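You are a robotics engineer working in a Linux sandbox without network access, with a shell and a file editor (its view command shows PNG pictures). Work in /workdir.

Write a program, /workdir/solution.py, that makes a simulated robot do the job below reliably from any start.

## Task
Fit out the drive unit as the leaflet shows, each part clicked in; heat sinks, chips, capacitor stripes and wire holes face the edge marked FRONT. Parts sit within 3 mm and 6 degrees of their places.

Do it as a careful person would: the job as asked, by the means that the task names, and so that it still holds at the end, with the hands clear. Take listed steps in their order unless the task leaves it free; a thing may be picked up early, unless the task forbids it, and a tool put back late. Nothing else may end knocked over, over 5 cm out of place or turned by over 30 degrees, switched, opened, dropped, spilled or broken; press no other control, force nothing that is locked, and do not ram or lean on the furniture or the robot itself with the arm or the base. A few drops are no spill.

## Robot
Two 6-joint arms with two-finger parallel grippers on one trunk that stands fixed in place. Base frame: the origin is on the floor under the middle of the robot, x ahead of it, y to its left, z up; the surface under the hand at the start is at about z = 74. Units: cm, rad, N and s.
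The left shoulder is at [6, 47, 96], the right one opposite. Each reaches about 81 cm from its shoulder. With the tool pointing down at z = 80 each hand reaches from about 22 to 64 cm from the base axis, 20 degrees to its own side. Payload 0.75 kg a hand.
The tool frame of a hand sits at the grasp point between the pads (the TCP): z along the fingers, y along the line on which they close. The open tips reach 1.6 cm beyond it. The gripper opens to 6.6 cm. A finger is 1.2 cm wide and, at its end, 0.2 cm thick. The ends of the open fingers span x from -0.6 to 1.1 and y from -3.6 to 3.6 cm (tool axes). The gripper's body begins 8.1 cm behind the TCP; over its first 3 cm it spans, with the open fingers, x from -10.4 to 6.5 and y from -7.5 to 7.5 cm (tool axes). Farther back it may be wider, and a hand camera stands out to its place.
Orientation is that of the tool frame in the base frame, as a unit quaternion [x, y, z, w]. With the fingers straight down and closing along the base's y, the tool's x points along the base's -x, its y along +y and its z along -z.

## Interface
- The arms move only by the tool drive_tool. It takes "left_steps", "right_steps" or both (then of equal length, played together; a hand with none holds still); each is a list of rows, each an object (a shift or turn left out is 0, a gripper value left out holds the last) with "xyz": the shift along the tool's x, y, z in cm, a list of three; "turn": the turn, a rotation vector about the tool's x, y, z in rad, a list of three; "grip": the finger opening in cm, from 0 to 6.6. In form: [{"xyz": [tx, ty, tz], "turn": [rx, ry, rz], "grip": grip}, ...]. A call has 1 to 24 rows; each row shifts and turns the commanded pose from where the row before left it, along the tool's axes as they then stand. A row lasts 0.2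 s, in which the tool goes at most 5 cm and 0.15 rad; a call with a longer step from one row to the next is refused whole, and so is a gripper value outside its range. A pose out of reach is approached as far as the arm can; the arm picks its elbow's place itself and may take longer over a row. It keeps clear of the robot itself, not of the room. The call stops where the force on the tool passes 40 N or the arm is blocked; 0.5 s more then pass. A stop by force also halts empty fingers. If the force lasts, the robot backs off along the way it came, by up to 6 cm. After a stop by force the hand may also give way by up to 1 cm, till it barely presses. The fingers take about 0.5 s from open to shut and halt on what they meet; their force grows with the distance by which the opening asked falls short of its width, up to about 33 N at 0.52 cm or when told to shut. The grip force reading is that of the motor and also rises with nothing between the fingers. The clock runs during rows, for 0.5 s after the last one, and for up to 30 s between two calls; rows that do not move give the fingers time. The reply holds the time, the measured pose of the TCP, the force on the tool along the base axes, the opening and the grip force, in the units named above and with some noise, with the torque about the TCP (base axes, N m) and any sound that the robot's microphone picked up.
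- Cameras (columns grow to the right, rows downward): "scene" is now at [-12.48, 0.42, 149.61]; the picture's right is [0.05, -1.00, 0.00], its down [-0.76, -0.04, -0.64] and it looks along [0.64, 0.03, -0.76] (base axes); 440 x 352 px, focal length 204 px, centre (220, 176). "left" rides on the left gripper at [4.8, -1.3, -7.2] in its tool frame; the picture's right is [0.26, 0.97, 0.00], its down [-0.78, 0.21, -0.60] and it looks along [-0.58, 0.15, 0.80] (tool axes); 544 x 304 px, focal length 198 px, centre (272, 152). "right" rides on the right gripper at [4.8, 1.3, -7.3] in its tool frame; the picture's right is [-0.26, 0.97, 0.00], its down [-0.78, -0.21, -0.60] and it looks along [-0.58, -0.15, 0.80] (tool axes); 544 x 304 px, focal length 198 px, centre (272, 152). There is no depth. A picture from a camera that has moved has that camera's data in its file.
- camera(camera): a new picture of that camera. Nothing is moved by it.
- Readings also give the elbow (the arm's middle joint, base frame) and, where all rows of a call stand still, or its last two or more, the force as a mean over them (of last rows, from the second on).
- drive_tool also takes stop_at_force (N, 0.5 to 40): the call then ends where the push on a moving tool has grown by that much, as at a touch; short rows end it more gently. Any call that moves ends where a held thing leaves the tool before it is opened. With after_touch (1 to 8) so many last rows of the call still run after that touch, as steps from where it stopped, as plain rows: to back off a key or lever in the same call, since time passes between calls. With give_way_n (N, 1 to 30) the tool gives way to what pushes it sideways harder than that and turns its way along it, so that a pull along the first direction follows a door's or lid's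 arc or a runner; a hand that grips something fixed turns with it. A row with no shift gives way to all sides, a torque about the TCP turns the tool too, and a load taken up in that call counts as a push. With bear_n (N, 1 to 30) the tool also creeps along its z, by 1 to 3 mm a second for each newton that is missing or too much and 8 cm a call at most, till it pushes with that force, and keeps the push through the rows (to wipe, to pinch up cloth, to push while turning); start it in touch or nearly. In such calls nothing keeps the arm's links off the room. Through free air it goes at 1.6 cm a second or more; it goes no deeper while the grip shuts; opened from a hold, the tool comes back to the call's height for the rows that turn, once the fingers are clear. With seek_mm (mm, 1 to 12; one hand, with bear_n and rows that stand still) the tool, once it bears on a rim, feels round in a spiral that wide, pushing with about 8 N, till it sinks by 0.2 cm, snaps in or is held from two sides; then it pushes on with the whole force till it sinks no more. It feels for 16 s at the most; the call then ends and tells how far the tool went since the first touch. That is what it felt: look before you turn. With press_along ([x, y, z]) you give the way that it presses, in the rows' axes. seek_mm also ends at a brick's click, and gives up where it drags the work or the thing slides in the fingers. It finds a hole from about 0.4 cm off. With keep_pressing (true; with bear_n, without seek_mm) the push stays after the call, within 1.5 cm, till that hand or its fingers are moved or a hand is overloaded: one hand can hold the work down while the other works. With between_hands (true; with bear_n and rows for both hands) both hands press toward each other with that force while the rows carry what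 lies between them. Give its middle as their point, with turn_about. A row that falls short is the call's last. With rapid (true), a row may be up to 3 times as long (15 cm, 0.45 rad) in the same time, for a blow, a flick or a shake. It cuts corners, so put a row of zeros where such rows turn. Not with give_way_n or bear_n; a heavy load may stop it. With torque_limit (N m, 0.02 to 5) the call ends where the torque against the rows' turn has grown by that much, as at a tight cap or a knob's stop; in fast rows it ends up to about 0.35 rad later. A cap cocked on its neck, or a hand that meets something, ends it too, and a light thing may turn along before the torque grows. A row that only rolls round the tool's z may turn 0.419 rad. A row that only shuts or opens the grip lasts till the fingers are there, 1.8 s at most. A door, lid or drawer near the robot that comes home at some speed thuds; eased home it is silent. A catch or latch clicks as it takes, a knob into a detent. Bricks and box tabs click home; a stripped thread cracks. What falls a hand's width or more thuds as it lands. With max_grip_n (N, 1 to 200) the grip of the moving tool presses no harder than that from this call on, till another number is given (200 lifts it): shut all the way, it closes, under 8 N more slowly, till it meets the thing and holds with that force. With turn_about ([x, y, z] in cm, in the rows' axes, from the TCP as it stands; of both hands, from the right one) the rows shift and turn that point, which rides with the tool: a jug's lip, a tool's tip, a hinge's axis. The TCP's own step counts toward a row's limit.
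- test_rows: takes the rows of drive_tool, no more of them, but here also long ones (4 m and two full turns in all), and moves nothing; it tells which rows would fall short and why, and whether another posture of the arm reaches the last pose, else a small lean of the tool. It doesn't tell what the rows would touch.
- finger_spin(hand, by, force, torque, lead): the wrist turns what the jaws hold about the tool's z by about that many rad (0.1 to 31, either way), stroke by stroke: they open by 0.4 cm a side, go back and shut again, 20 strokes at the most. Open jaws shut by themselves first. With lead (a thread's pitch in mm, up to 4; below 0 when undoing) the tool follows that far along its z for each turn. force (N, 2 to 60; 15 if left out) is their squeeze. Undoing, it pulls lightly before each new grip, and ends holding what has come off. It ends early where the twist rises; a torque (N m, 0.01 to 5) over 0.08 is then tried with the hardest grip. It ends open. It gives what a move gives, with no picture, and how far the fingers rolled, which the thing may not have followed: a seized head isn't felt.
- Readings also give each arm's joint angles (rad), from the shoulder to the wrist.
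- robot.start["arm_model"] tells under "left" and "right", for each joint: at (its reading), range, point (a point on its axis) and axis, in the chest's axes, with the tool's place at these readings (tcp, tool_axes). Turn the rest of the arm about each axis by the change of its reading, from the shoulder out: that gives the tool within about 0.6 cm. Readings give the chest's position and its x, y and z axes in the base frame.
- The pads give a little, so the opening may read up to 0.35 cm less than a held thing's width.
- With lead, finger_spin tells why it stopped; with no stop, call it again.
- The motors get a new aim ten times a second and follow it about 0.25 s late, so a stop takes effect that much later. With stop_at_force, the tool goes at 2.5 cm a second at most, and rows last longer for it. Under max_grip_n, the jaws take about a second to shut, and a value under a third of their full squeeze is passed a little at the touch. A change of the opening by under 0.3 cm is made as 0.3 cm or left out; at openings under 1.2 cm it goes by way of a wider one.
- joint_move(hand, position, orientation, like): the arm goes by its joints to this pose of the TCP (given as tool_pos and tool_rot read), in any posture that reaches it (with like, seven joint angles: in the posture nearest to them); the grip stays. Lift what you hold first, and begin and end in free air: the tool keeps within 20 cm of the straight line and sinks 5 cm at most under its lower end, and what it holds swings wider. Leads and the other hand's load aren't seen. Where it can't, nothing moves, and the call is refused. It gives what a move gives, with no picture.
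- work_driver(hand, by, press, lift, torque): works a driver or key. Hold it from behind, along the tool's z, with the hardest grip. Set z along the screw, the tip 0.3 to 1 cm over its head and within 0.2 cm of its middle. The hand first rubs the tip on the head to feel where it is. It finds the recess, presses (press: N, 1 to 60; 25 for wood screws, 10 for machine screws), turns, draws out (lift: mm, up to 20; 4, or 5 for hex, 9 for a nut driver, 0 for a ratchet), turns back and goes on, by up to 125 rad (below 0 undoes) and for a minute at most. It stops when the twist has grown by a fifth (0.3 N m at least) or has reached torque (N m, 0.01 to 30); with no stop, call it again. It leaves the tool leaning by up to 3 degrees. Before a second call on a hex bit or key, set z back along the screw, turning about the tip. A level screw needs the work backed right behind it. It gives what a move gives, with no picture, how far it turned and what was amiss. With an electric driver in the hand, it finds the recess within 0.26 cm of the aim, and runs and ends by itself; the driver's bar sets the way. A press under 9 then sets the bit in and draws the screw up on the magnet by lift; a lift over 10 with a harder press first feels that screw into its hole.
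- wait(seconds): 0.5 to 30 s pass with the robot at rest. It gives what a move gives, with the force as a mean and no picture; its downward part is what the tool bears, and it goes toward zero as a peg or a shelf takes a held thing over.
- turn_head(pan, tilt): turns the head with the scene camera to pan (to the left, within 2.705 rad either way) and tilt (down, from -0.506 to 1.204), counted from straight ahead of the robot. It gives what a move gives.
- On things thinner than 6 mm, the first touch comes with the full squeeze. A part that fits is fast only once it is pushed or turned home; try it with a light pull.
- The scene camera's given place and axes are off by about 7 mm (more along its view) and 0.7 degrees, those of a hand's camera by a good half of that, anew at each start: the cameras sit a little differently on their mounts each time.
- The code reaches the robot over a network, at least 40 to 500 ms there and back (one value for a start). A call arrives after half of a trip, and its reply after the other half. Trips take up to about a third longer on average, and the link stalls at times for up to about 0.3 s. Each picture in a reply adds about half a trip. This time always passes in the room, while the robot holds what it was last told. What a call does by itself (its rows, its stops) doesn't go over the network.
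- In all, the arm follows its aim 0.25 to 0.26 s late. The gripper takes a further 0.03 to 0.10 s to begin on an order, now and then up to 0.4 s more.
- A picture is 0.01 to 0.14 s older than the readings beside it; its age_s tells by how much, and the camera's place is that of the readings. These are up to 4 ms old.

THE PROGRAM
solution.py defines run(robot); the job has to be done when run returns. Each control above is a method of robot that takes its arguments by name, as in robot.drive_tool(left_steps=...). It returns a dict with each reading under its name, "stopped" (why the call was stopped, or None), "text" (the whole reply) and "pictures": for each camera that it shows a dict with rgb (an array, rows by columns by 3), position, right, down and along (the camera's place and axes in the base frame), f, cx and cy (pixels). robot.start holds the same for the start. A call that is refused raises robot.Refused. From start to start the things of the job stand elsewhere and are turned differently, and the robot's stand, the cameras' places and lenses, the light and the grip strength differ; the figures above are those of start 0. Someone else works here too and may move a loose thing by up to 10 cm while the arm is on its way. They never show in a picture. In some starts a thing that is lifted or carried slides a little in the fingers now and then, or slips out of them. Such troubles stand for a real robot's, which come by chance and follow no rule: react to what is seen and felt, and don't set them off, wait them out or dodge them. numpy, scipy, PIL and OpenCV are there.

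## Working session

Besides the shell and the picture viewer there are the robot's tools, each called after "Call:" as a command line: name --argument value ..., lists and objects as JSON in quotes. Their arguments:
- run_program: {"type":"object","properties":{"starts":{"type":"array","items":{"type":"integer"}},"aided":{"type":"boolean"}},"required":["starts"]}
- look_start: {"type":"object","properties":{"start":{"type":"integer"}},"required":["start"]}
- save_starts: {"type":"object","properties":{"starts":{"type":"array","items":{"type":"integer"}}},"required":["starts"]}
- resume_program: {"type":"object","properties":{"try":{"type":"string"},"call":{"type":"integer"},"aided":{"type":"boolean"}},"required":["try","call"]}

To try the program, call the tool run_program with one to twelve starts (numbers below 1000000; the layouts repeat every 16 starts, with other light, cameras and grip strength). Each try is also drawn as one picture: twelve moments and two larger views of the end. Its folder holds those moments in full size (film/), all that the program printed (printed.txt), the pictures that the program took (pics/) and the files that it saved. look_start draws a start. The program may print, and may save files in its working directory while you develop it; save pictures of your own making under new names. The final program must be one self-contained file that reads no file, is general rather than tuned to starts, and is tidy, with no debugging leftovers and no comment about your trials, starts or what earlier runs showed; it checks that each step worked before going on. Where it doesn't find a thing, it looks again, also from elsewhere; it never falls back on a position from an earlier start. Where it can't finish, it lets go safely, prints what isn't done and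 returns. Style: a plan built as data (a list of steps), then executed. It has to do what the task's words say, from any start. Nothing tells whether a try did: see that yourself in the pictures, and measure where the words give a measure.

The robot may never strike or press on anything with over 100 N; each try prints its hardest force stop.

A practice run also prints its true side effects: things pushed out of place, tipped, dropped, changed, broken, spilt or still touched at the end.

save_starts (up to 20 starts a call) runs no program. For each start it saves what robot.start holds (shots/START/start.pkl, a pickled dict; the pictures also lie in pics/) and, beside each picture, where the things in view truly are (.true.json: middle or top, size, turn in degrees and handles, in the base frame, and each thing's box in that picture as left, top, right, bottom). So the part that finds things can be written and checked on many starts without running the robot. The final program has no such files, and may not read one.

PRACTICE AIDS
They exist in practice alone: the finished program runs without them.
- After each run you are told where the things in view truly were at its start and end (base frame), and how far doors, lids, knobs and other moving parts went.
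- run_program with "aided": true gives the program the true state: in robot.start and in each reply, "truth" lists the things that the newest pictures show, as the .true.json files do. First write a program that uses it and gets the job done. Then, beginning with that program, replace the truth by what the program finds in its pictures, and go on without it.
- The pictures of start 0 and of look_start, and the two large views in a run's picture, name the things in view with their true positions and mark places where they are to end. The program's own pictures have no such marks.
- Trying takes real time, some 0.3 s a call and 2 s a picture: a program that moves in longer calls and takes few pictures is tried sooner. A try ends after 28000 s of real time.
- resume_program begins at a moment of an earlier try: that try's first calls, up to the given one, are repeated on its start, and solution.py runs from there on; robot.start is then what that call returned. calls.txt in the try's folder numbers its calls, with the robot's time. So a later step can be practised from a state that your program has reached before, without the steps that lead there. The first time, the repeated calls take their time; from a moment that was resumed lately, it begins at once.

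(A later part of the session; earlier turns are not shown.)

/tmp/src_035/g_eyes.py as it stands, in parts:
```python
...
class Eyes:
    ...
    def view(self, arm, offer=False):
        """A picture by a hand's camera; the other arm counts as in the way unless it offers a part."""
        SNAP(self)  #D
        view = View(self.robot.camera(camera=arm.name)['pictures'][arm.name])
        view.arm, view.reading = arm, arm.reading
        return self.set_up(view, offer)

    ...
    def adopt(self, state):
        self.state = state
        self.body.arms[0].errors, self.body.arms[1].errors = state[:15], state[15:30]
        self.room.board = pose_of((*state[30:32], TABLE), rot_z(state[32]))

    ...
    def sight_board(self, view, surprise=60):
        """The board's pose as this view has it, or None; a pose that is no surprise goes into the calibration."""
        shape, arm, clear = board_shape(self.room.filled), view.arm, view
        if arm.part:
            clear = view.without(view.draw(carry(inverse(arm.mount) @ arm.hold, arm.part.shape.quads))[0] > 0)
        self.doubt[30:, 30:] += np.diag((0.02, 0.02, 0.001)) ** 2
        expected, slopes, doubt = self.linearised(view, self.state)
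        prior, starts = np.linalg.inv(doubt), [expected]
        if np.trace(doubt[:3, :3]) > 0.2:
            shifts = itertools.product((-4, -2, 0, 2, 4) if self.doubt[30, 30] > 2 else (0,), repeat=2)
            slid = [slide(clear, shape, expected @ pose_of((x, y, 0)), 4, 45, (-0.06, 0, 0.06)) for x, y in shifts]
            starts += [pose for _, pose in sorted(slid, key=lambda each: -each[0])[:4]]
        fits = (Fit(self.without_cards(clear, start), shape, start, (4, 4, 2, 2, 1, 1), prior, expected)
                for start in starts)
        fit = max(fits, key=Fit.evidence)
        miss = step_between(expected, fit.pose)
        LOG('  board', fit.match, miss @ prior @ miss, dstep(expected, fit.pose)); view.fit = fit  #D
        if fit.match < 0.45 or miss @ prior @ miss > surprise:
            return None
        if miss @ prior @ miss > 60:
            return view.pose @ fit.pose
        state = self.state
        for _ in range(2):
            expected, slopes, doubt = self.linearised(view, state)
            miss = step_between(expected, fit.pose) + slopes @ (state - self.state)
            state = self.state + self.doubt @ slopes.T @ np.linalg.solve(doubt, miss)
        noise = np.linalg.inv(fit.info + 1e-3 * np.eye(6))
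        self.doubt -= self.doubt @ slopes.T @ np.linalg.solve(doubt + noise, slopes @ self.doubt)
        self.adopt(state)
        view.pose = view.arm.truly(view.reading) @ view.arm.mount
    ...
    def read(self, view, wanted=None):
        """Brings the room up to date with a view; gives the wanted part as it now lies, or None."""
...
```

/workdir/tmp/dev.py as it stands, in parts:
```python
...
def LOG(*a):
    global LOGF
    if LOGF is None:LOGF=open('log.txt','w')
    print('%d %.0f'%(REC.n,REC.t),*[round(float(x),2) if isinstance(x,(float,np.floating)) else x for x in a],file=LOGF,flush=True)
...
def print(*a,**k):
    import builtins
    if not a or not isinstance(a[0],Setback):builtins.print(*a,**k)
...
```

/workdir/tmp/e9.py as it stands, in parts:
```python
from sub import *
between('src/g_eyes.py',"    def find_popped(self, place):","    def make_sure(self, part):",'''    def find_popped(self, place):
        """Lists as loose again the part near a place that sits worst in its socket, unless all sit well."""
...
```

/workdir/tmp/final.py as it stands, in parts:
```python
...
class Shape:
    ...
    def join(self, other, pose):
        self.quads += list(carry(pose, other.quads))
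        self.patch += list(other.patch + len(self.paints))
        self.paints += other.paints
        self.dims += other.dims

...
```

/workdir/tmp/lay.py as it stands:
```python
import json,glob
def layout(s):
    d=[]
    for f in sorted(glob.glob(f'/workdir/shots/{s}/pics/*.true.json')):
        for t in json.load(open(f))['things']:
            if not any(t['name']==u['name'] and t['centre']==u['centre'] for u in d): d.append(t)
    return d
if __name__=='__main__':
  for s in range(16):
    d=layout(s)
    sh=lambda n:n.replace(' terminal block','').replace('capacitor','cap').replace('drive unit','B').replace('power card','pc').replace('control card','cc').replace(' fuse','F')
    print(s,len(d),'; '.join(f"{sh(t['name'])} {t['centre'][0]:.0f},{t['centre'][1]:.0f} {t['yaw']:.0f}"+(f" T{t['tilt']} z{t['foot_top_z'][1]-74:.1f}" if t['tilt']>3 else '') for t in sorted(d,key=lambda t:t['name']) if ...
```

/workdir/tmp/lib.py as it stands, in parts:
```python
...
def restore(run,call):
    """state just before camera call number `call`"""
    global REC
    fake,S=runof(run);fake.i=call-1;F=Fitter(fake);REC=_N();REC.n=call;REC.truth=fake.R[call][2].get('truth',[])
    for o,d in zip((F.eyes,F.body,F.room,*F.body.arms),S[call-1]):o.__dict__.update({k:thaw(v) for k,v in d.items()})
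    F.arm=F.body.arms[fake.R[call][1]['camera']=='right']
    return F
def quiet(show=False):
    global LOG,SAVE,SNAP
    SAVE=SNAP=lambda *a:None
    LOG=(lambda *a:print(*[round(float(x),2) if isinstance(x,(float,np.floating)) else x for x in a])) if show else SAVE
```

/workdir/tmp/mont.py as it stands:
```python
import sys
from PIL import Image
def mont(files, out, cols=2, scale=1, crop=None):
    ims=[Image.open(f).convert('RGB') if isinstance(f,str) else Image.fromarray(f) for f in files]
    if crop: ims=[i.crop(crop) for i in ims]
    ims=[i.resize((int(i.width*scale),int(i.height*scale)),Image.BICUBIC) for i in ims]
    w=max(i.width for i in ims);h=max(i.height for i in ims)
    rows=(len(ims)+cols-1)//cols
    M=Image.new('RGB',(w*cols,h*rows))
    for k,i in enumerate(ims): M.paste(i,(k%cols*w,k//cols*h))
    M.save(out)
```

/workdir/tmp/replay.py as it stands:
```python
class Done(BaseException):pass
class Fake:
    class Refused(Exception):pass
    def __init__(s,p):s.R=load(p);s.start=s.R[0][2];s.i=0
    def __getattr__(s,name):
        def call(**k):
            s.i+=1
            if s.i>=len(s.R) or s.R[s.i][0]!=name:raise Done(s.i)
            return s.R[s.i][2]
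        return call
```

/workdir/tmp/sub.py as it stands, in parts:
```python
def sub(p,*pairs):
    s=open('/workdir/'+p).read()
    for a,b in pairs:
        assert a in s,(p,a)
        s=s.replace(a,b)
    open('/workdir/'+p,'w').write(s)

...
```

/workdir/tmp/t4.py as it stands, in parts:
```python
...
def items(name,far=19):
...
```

```bash
cd /workdir && cat > tmp/bm.py <<'E'
import glob,re,numpy as np,collections
ins=[];oth=[];cal=[]
for d in sorted(glob.glob('runs/0[23][1259]_start*')):
    if d[5:8] not in('029','031','032','035'):continue
    L=[l.split() for l in open(d+'/log.txt')]
    holds={l[0] for l in L if len(l)>2 and l[2]=='hold'}
    by=collections.defaultdict(list)
    for l in L:
        if len(l)>4 and l[2]=='board':
            v=[float(x) for x in re.findall(r'-?\d+\.?\d*(?:e-?\d+)?',' '.join(l[3:]))]
            by[l[0]].append(v)
    for c,v in by.items():
        (ins if c in holds else cal if int(c)<22 else oth).append((d[5:],c,v))
b=np.arange(.3,1,.05)
for n,x in(('ins',ins),('cal',cal),('oth',oth)):
    print(n,np.histogram([w[0] for _,_,v in x for w in (v if n=='cal' else v[-1:])],b)[0])
print(b)
for d,c,v in ins:
    if len(v)>1 or v[0][0]<0.6: print(d,c,[(w[0],w[1],w[2:4]) for w in v])
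print('other, weak but taken')
for d,c,v in oth:
    if .45<=v[0][0]<.58 and v[0][1]<60 and np.hypot(*v[0][2:4])>0.6: print(d,c,v[0][:5])
E
python3 tmp/bm.py
```

```text
ins [  0   0   0   2   7  47 186 354 557 421 195  42   1]
cal [  0   0   1   1   0   0   3  33  97 104  47   2   0]
oth [  7  16  21  37  44  56  78 142 227 156  48   4   0]
[0.3  0.35 0.4  0.45 0.5  0.55 0.6  0.65 0.7  0.75 0.8  0.85 0.9  0.95]
029_start112 663 [(0.58, 7.77, [-0.04, 0.07])]
029_start112 807 [(0.6, 83.53, [0.05, 0.23]), (0.63, 96.39, [0.03, 0.21])]
029_start113 625 [(0.55, 25.73, [-0.03, 0.16])]
029_start113 659 [(0.53, 1.54, [0.05, -0.03])]
029_start113 690 [(0.54, 0.57, [0.02, 0.01])]
029_start116 668 [(0.56, 22.75, [-0.05, 0.16])]
029_start118 915 [(0.57, 2.78, [-0.03, -0.06])]
029_start118 977 [(0.54, 7.2, [-0.05, -0.01])]
029_start122 709 [(0.58, 2.08, [-0.01, -0.01])]
029_start123 457 [(0.49, 13.56, [0.1, 0.12])]
031_start137 351 [(0.58, 1.27, [-0.06, -0.0])]
031_start138 779 [(0.55, 0.62, [-0.02, -0.03])]
031_start140 721 [(0.58, 1.4, [0.05, -0.01])]
031_start141 614 [(0.57, 3.01, [-0.08, 0.04])]
031_start142 640 [(0.56, 0.85, [0.03, -0.01])]
031_start142 746 [(0.59, 0.94, [-0.01, 0.01])]
031_start144 811 [(0.69, 80.97, [0.28, 0.11]), (0.69, 70.98, [0.28, 0.12])]
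031_start145 745 [(0.58, 6.91, [0.08, 0.05])]
031_start146 554 [(0.52, 6.97, [0.1, -0.03])]
031_start146 743 [(0.55, 7.23, [0.07, 0.22])]
031_start150 1218 [(0.57, 0.75, [-0.01, -0.05])]
032_start147 60 [(0.37, 18.36, [-0.36, -0.21]), (0.72, 19.1, [-0.27, -1.1])]
032_start147 200 [(0.73, 67.32, [0.03, 0.86]), (0.71, 0.68, [0.02, 0.86])]
032_start147 238 [(0.85, 89.07, [0.12, -1.03]), (0.84, 1.56, [0.12, -1.03])]
032_start147 656 [(0.59, 2.72, [0.03, 0.14])]
032_start147 658 [(0.56, 0.3, [-0.01, 0.05])]
032_start147 718 [(0.57, 2.39, [0.03, 0.03])]
032_start147 751 [(0.46, 5.93, [-0.1, 0.01])]
032_start148 642 [(0.57, 2.63, [-0.03, 0.06])]
032_start149 742 [(0.57, 1.44, [-0.03, 0.04])]
032_start149 744 [(0.57, 1.76, [-0.04, 0.08])]
032_start149 783 [(0.59, 3.39, [0.11, -0.02])]
032_start154 665 [(0.57, 0.32, [-0.02, 0.01])]
032_start155 420 [(0.58, 11.09, [0.09, 0.2])]
032_start155 605 [(0.58, 21.83, [0.08, 0.11])]
032_start155 709 [(0.57, 4.66, [0.01, 0.08])]
032_start156 650 [(0.59, 9.01, [0.1, 0.03])]
032_start157 665 [(0.54, 4.66, [-0.12, 0.08])]
032_start157 696 [(0.57, 1.68, [-0.05, 0.06])]
032_start157 730 [(0.56, 1.64, [-0.03, 0.05])]
032_start157 765 [(0.57, 0.91, [-0.0, 0.04])]
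032_start158 492 [(0.58, 3.07, [-0.09, -0.1])]
032_start159 500 [(0.58, 2.6, [0.1, 0.06])]
032_start159 816 [(0.59, 2.32, [0.06, -0.06])]
035_start160 468 [(0.56, 21.9, [0.19, 0.05])]
035_start160 715 [(0.59, 8.91, [-0.11, 0.09])]
035_start160 717 [(0.56, 9.12, [-0.04, 0.05])]
035_start161 669 [(0.53, 26.5, [0.18, 0.2])]
035_start162 751 [(0.58, 0.25, [0.01, -0.01])]
035_start163 785 [(0.58, 0.92, [-0.05, 0.06])]
035_start163 787 [(0.54, 0.94, [-0.04, 0.02])]
035_start165 80 [(0.45, 16.14, [0.2, 0.25]), (0.73, 0.65, [1.43, 0.12])]
035_start165 288 [(0.43, 5.76, [-0.05, 0.07]), (0.73, 39.05, [-1.67, 0.06])]
035_start165 393 [(0.8, 166.19, [0.79, 0.11]), (0.85, 27.9, [0.85, 0.12])]
035_start165 431 [(0.38, 20.56, [-0.2, -0.31]), (0.77, 14.78, [-1.26, -0.55])]
035_start165 626 [(0.59, 14.1, [0.06, -0.07])]
035_start165 628 [(0.59, 12.62, [0.0, 0.1])]
035_start165 880 [(0.81, 174.18, [0.79, 0.15]), (0.81, 13.61, [0.79, 0.13])]
035_start165 952 [(0.71, 111.65, [-0.57, -0.24]), (0.74, 27.86, [-0.57, -0.25])]
035_start166 732 [(0.58, 1.54, [0.0, -0.01])]
035_start166 786 [(0.57, 0.54, [-0.06, -0.02])]
035_start166 847 [(0.56, 5.61, [-0.07, 0.11])]
035_start170 724 [(0.57, 2.17, [0.0, -0.02])]
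035_start170 757 [(0.59, 1.17, [0.01, 0.02])]
035_start171 465 [(0.59, 17.9, [0.01, 0.09])]
035_start171 666 [(0.58, 20.13, [0.04, 0.09])]
035_start171 728 [(0.58, 0.6, [-0.05, 0.02])]
other, weak but taken
031_start138 37 [0.57, 2.02, -0.27, -0.69, -0.12]
032_start147 29 [0.46, 3.72, -0.84, 0.13, 0.27]
035_start165 29 [0.46, 33.42, -1.98, 2.36, -0.12]
035_start165 31 [0.52, 52.77, 1.08, 0.28, 0.76]
035_start165 35 [0.46, 33.72, 0.22, 0.65, -0.22]
035_start165 381 [0.57, 59.92, 0.79, 0.13, 0.21]
035_start165 464 [0.47, 49.38, 0.72, 0.18, 0.26]
035_start165 516 [0.49, 38.06, 0.6, 0.01, 0.08]
```

```bash
cd /workdir && PYTHONPATH=tmp python3 - <<'E'
from sub import *
sub('src/g_eyes.py',("""        if miss @ prior @ miss > 60:
            return view.pose @ fit.pose
""","""        if fit.match < 0.55 or miss @ prior @ miss > 60:
            return view.pose @ fit.pose
"""),('''or None; a pose that is no surprise goes into the calibration."""''','''or None; if plain and no surprise, it refines the calibration."""'''))
E
cat > tmp/t165.py <<'E'
exec(open('tmp/lib.py').read())
quiet(True)
st=None
for c in (29,31,33,35,38,40,44,54,56):
    F=restore('035_start165',c);quiet(True)
    if st: F.eyes.adopt(st[0]);F.eyes.doubt=st[1]
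    print(c,end=' ')
    F.eyes.sight_board(F.eyes.view(F.arm))
    st=(F.eyes.state.copy(),F.eyes.doubt.copy())
E
python3 tmp/t165.py
```

```text
29   board 0.46 33.42 [-1.98  2.36 -0.12  1.74  0.17  0.55]
31   board 0.51 17.33 [-0.57  2.47  0.43  0.41 -1.07  1.03]
33   board 0.46 26.0 [ 1.31  1.06 -0.22  1.37 -0.38  4.64]
35   board 0.38 4.44 [-0.09  1.39 -0.11  0.23  0.18  2.59]
38   board 0.73 7.07 [ 0.41  0.12 -0.15 -0.2  -0.55  0.06]
40   board 0.74 2.44 [ 0.11  0.    0.06  0.09 -0.2  -0.04]
44   board 0.74 17.93 [-0.24 -0.02  0.52 -0.12  0.7  -0.23]
54   board 0.38 2.95 [ 0.02 -0.98  0.24 -0.13 -0.31 -0.03]
56   board 0.84 5.41 [ 0.42  2.09  0.16 -0.14 -0.14  0.1 ]
```

```bash
cd /workdir && PYTHONPATH=tmp python3 - <<'E'
from sub import *
sub('src/g_eyes.py',("""        prior, starts = np.linalg.inv(doubt), [expected]
        if np.trace(doubt[:3, :3]) > 0.2:
            shifts = itertools.product((-4, -2, 0, 2, 4) if self.doubt[30, 30] > 2 else (0,), repeat=2)
""","""        prior, starts, spread = np.linalg.inv(doubt), [expected], np.sqrt(np.trace(doubt[:3, :3]))
        LOG('  spread', spread)  #D
        if spread > 0.45:
            shifts = itertools.product((-4, -2, 0, 2, 4) if spread > 1 else (0,), repeat=2)
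"""))
E
time python3 tmp/t165.py; grep -n "find_board\|put_board" src/*.py; grep -n "^def slide" -A28 src/c_vision.py
```

```text
29   spread 1.58
  board 0.78 4.58 [ 0.2   2.31  0.07  0.03 -0.1   0.59]
31   spread 0.32
  board 0.78 2.72 [ 0.23 -0.02  0.19 -0.14 -0.25 -0.01]
33   spread 0.24
  board 0.81 0.83 [-0.03  0.05  0.04 -0.14 -0.04  0.08]
35   spread 0.23
  board 0.69 3.03 [-0.14  0.1  -0.06  0.24  0.31 -0.  ]
38   spread 0.33
  board 0.73 7.9 [ 0.47  0.11 -0.12 -0.13 -0.59  0.07]
40   spread 0.23
  board 0.76 1.49 [ 0.1  -0.01  0.05  0.05 -0.16 -0.01]
44   spread 0.3
  board 0.74 16.97 [-0.23  0.04  0.51 -0.08  0.68 -0.21]
54   spread 0.23
  board 0.84 2.43 [-0.05 -0.05  0.14 -0.12 -0.11 -0.13]
56   spread 0.24
  board 0.84 1.47 [-0.01 -0.02  0.13 -0.16 -0.13  0.  ]
src/g_eyes.py:46:    def put_board(self, pose):
src/g_eyes.py:111:    def find_board(self):
src/g_eyes.py:117:                self.put_board(pose)
src/g_eyes.py:127:            self.put_board(self.room.board)
src/g_eyes.py:131:            self.find_board()
src/g_eyes.py:156:            scan, board = self.find_board()
src/i_work.py:309:            self.eyes.put_board(shifted(self.room.board, self.tows[-1]))
217:def slide(view, shape, pose, scale, reach, rolls=(0,)):
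218-    """Turns a pose about the camera to where the shape, slid by up to reach pixels, agrees best."""
219-    best = (-np.inf, pose)
220-    pad = int(reach / scale) + 1
221-    for roll in rolls:
222-        middle = carry(pose, (shape.low + shape.high) / 2)
223-        rolled = pose_of(rot=rot_of(middle / norm(middle) * roll)) @ pose
224-        window = view.window(carry(rolled, shape.corners), scale, pad + 3)
225-        if min(window[2:] - window[:2]) < 8:
226-            continue
227-        sketch = Sketch(view, shape, rolled, scale, window, np.inf)
228-        free = 1 - grow(1 - sketch.free, 1)
229-        v, u = np.nonzero(sketch.inside * free)
230-        if len(u) < 5:
231-            continue
232-        seen, drawn = (d * (free / np.sqrt(blur((d * d).sum(2), 2.0) + 100))[..., None]
233-                       for d in (detail(sketch.seen), detail(sketch.drawn)))
234-        drawn *= grow(sketch.inside, 2)[..., None]
235-        scores = cv2.matchTemplate(np.pad(seen, ((pad, pad), (pad, pad), (0, 0))), drawn, cv2.TM_CCORR)
236-        scores /= (drawn ** 2).sum() + 1e-6
237-        _, score, _, at = cv2.minMaxLoc(scores)
238-        if score > best[0]:
239-            a = np.array([u.mean() + 0.5 - sketch.cx, v.mean() + 0.5 - sketch.cy, sketch.f])
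240-            b = a + (at[0] - pad, at[1] - pad, 0)
241-            best = (score, pose_of(rot=rot_of(np.cross(a, b) / norm(a) / norm(b))) @ rolled)
242-    return best
243-
244-
real	0m2.957s
user	0m2.783s
sys	0m0.172s
```

```bash
cd /workdir && cat > tmp/t166.py <<'E'
exec(open('tmp/lib.py').read())
import re
for d in sorted(glob.glob('runs/03[125]_start*'))[int(sys.argv[1])::2]:
    run=d[5:]
    L=[l.split() for l in open(d+'/log.txt')]
    first=min(int(l[0]) for l in L if len(l)>2 and l[2]=='STEP')
    old={int(l[0]):float(l[3]) for l in L if len(l)>4 and l[2]=='board' and 20<int(l[0])<=first}
    st=None;out=[]
    for c in old:
        try:F=restore(run,c)
        except Exception as e: continue
        quiet();got=[]
        LOG=lambda *a:got.append(a)
        if st: F.eyes.adopt(st[0]);F.eyes.doubt=st[1]
        F.eyes.sight_board(F.eyes.view(F.arm))
        st=(F.eyes.state.copy(),F.eyes.doubt.copy())
        if got[0][1]>0.45 or abs(got[1][1]-old[c])>0.04:out.append(f"{c}:s{got[0][1]:.1f} {old[c]:.2f}>{got[1][1]:.2f}/{got[1][2]:.0f}")
    print(run,' '.join(out),flush=True)
E
(python3 tmp/t166.py 0 > /tmp/o0 2>&1 & python3 tmp/t166.py 1 > /tmp/o1 2>&1; wait); sort /tmp/o0 /tmp/o1
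```

```text
031_start136 31:s1.5 0.73>0.73/6
031_start137 25:s1.6 0.77>0.77/1
031_start138 37:s1.5 0.57>0.57/2
031_start139 35:s0.5 0.58>0.58/0
031_start140 31:s1.5 0.27>0.79/3
031_start141 33:s1.6 0.80>0.80/5
031_start142 35:s1.5 0.76>0.76/2
031_start143 29:s1.5 0.59>0.59/16
031_start144 
031_start145 29:s1.5 0.58>0.77/3
031_start146 29:s1.6 0.78>0.78/2
031_start150 
032_start147 29:s1.6 0.46>0.79/14 31:s0.3 0.39>0.77/6
032_start148 29:s1.6 0.78>0.78/1
032_start149 35:s1.5 0.77>0.77/4
032_start151 38:s1.5 0.40>0.49/11 42:s1.5 0.38>0.59/6
032_start152 31:s1.5 0.67>0.67/2
032_start153 25:s1.6 0.74>0.74/1
032_start154 
032_start155 33:s0.5 0.58>0.58/1
032_start156 
032_start157 33:s1.5 0.65>0.64/6
032_start158 33:s1.5 0.66>0.66/2
032_start159 33:s1.5 0.81>0.80/2 35:s0.5 0.72>0.71/6
035_start160 
035_start161 37:s1.5 0.82>0.82/3
035_start162 29:s1.6 0.81>0.81/3
035_start163 31:s1.6 0.78>0.79/2
035_start164 29:s1.6 0.79>0.79/1
035_start165 29:s1.6 0.46>0.78/5 31:s0.3 0.52>0.78/3 35:s0.2 0.46>0.69/3 54:s0.2 0.68>0.84/2 56:s0.2 0.49>0.84/1
035_start166 
035_start167 33:s1.5 0.63>0.63/6
035_start168 21:s3.9 0.74>0.71/0 39:s1.5 0.73>0.74/9 44:s0.5 0.76>0.75/10
035_start169 31:s1.6 0.73>0.73/1
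035_start170 
035_start171 33:s0.5 0.61>0.61/1
```

```bash
cd /workdir && sed -i "/LOG('  spread', spread)/d" src/g_eyes.py && sh tmp/final.sh && python3 tmp/unused.py; awk 'length>120' solution.py; grep -nE "LOG|SAVE|SNAP|truth|open\(|#D" solution.py; wc -l solution.py; cp solution.py /tmp/final_036.py; rm -rf /tmp/src_036; cp -r src /tmp/src_036; sed -n 288,460p src/i_work.py | grep -v '#D$'
```

```text
undefined set()
2495 solution.py
        self.let_go(arm, backed_off(arm.pose))

    def tow(self, shift, arm, grip):
        """Draws the board nearer by one of its empty sockets."""
        body, gap = self.body, opening(grip.widths, 1.2)
        self.tows.append(np.zeros(3))
        self.go(arm, backed_off(self.room.board @ grip.poses), gap)
        planned, board = self.room.board, self.eyes.keep_board(self.eyes.view(arm))
        if apart(planned, board)[0] > 1:
            return
        self.approach(arm, board @ grip.poses, gap)
        body.settle(arm, board @ grip.poses, within=(0.15, 0.15, 0.2))
        start, lead = arm.pose, arm.lead
        try:
            body.grip(arm, 0)
            for share in (0.35, 0.55, 0.75, 0.9, 1):
                body.glide(arm, shifted(start, share * shift), 0.3)
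            body.relax(arm, lead)
        finally:
            self.tows[-1] = (arm.pose - start)[:3, 3] * (1, 1, 0)
            self.eyes.put_board(shifted(self.room.board, self.tows[-1]))
            self.let_go(arm, backed_off(arm.pose), 1.1)
        self.tows[-1] = (self.eyes.keep_board(self.eyes.view(arm)) - board)[:3, 3] * (1, 1, 0)

    def advance(self, step, whim):
        """Does the next thing that brings a step nearer to its end; tells whether it is done."""
        arm = next((arm for arm in self.body.arms if arm.part), None)
        shift = None if arm or len(self.tows) > 3 else Planner(self.body, step).tow_shift(sum(self.tows))
        if arm and self.unsure:
            self.inspect(arm)
        elif arm and self.presses + self.offers > 4:
            self.set_down(arm, Planner(self.body, step).any_rest(arm))
        elif arm:
            move, *details = Planner(self.body, step, whim).best_move(arm, self.presses, self.offers)
            moves = {'seat': partial(self.insert, step=step), 'rest': self.set_down, 'pass': self.hand_over}
            moves[move](arm, *details)
        elif shift is not None:
            self.tow(shift, *Planner(self.body, step).best_tow(shift))
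        else:
            self.eyes.search(step.part)
            parts = [part for part in self.room.parts if part.name == step.part]
            if not parts:
                self.room.parts = []
                raise Setback(f'no {step.part} is in sight')
            planner = Planner(self.body, step, whim)
            self.pick(planner, *planner.best_pick(parts)[1:])
        return step in self.room.filled

    def recover(self):
        """Notes a part that has been lost, and draws the hands back from each other and from the bench."""
        body = self.body
        for arm in body.arms:
            if arm.part and arm.gap < EMPTY:
                place = carry(arm.pose, TIP)
                self.eyes.lost.append(np.r_[place[:2], self.room.heights(place[None]) + 1])
                arm.part = None
        for arm in sorted(body.arms, key=lambda arm: bool(arm.part)):
            low = TABLE + 8 - carry(arm.pose, TIP)[2]
            with suppress(Setback):
                if apart(arm.pose, body.other(arm).pose)[0] < 7:
                    body.glide(arm, arm.pose @ pose_of(-BACK_OFF * Z))
                elif low > 1:
                    body.glide(arm, shifted(arm.pose, low * Z) if arm.part else backed_off(arm.pose, low + 1))

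    def persist(self, attempt):
        """Repeats an attempt until it tells that it is done, with more variety after setbacks or a long time."""
        setbacks = 0
        for count in range(4 * TRIES):
            try:
                if attempt(0.4 * max(setbacks, count / 3 - 2)):
                    return True
            except MISHAPS as setback:
                print(setback)
                self.recover()
                setbacks += 1
                if setbacks == TRIES:
                    break
        return False

    def prepare(self, _):
        if self.eyes.scene is None:
            self.eyes.get_bearings()
        self.eyes.search()
        return True

    def check_pops(self, _):
        while self.body.pops:
            self.eyes.find_popped(self.body.pops[-1])
            self.body.pops.pop()
        return True

    def clear_away(self, _):
        """Puts down what is still held and takes the hands out of the way."""
        for arm in self.body.arms:
            if arm.part:
                step = next(step for step in PLAN if step.part == arm.part.name)
                self.set_down(arm, Planner(self.body, step).any_rest(arm))
            self.body.park(arm, OPEN)
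        return True


def run(robot):
    fitter = Fitter(robot)
    if fitter.persist(fitter.prepare):
        for _ in range(2 * len(PLAN)):
            step = next((step for step in PLAN if step not in fitter.room.filled), None)
            if not (step and fitter.persist(partial(fitter.advance, step)) and fitter.persist(fitter.check_pops)):
                break
    fitter.persist(fitter.clear_away)
    left = [step.part for step in PLAN if step not in fitter.clicked or step not in fitter.room.filled]
    print('Not clicked in: ' + ', '.join(left) if left else 'All parts are clicked in.')
```

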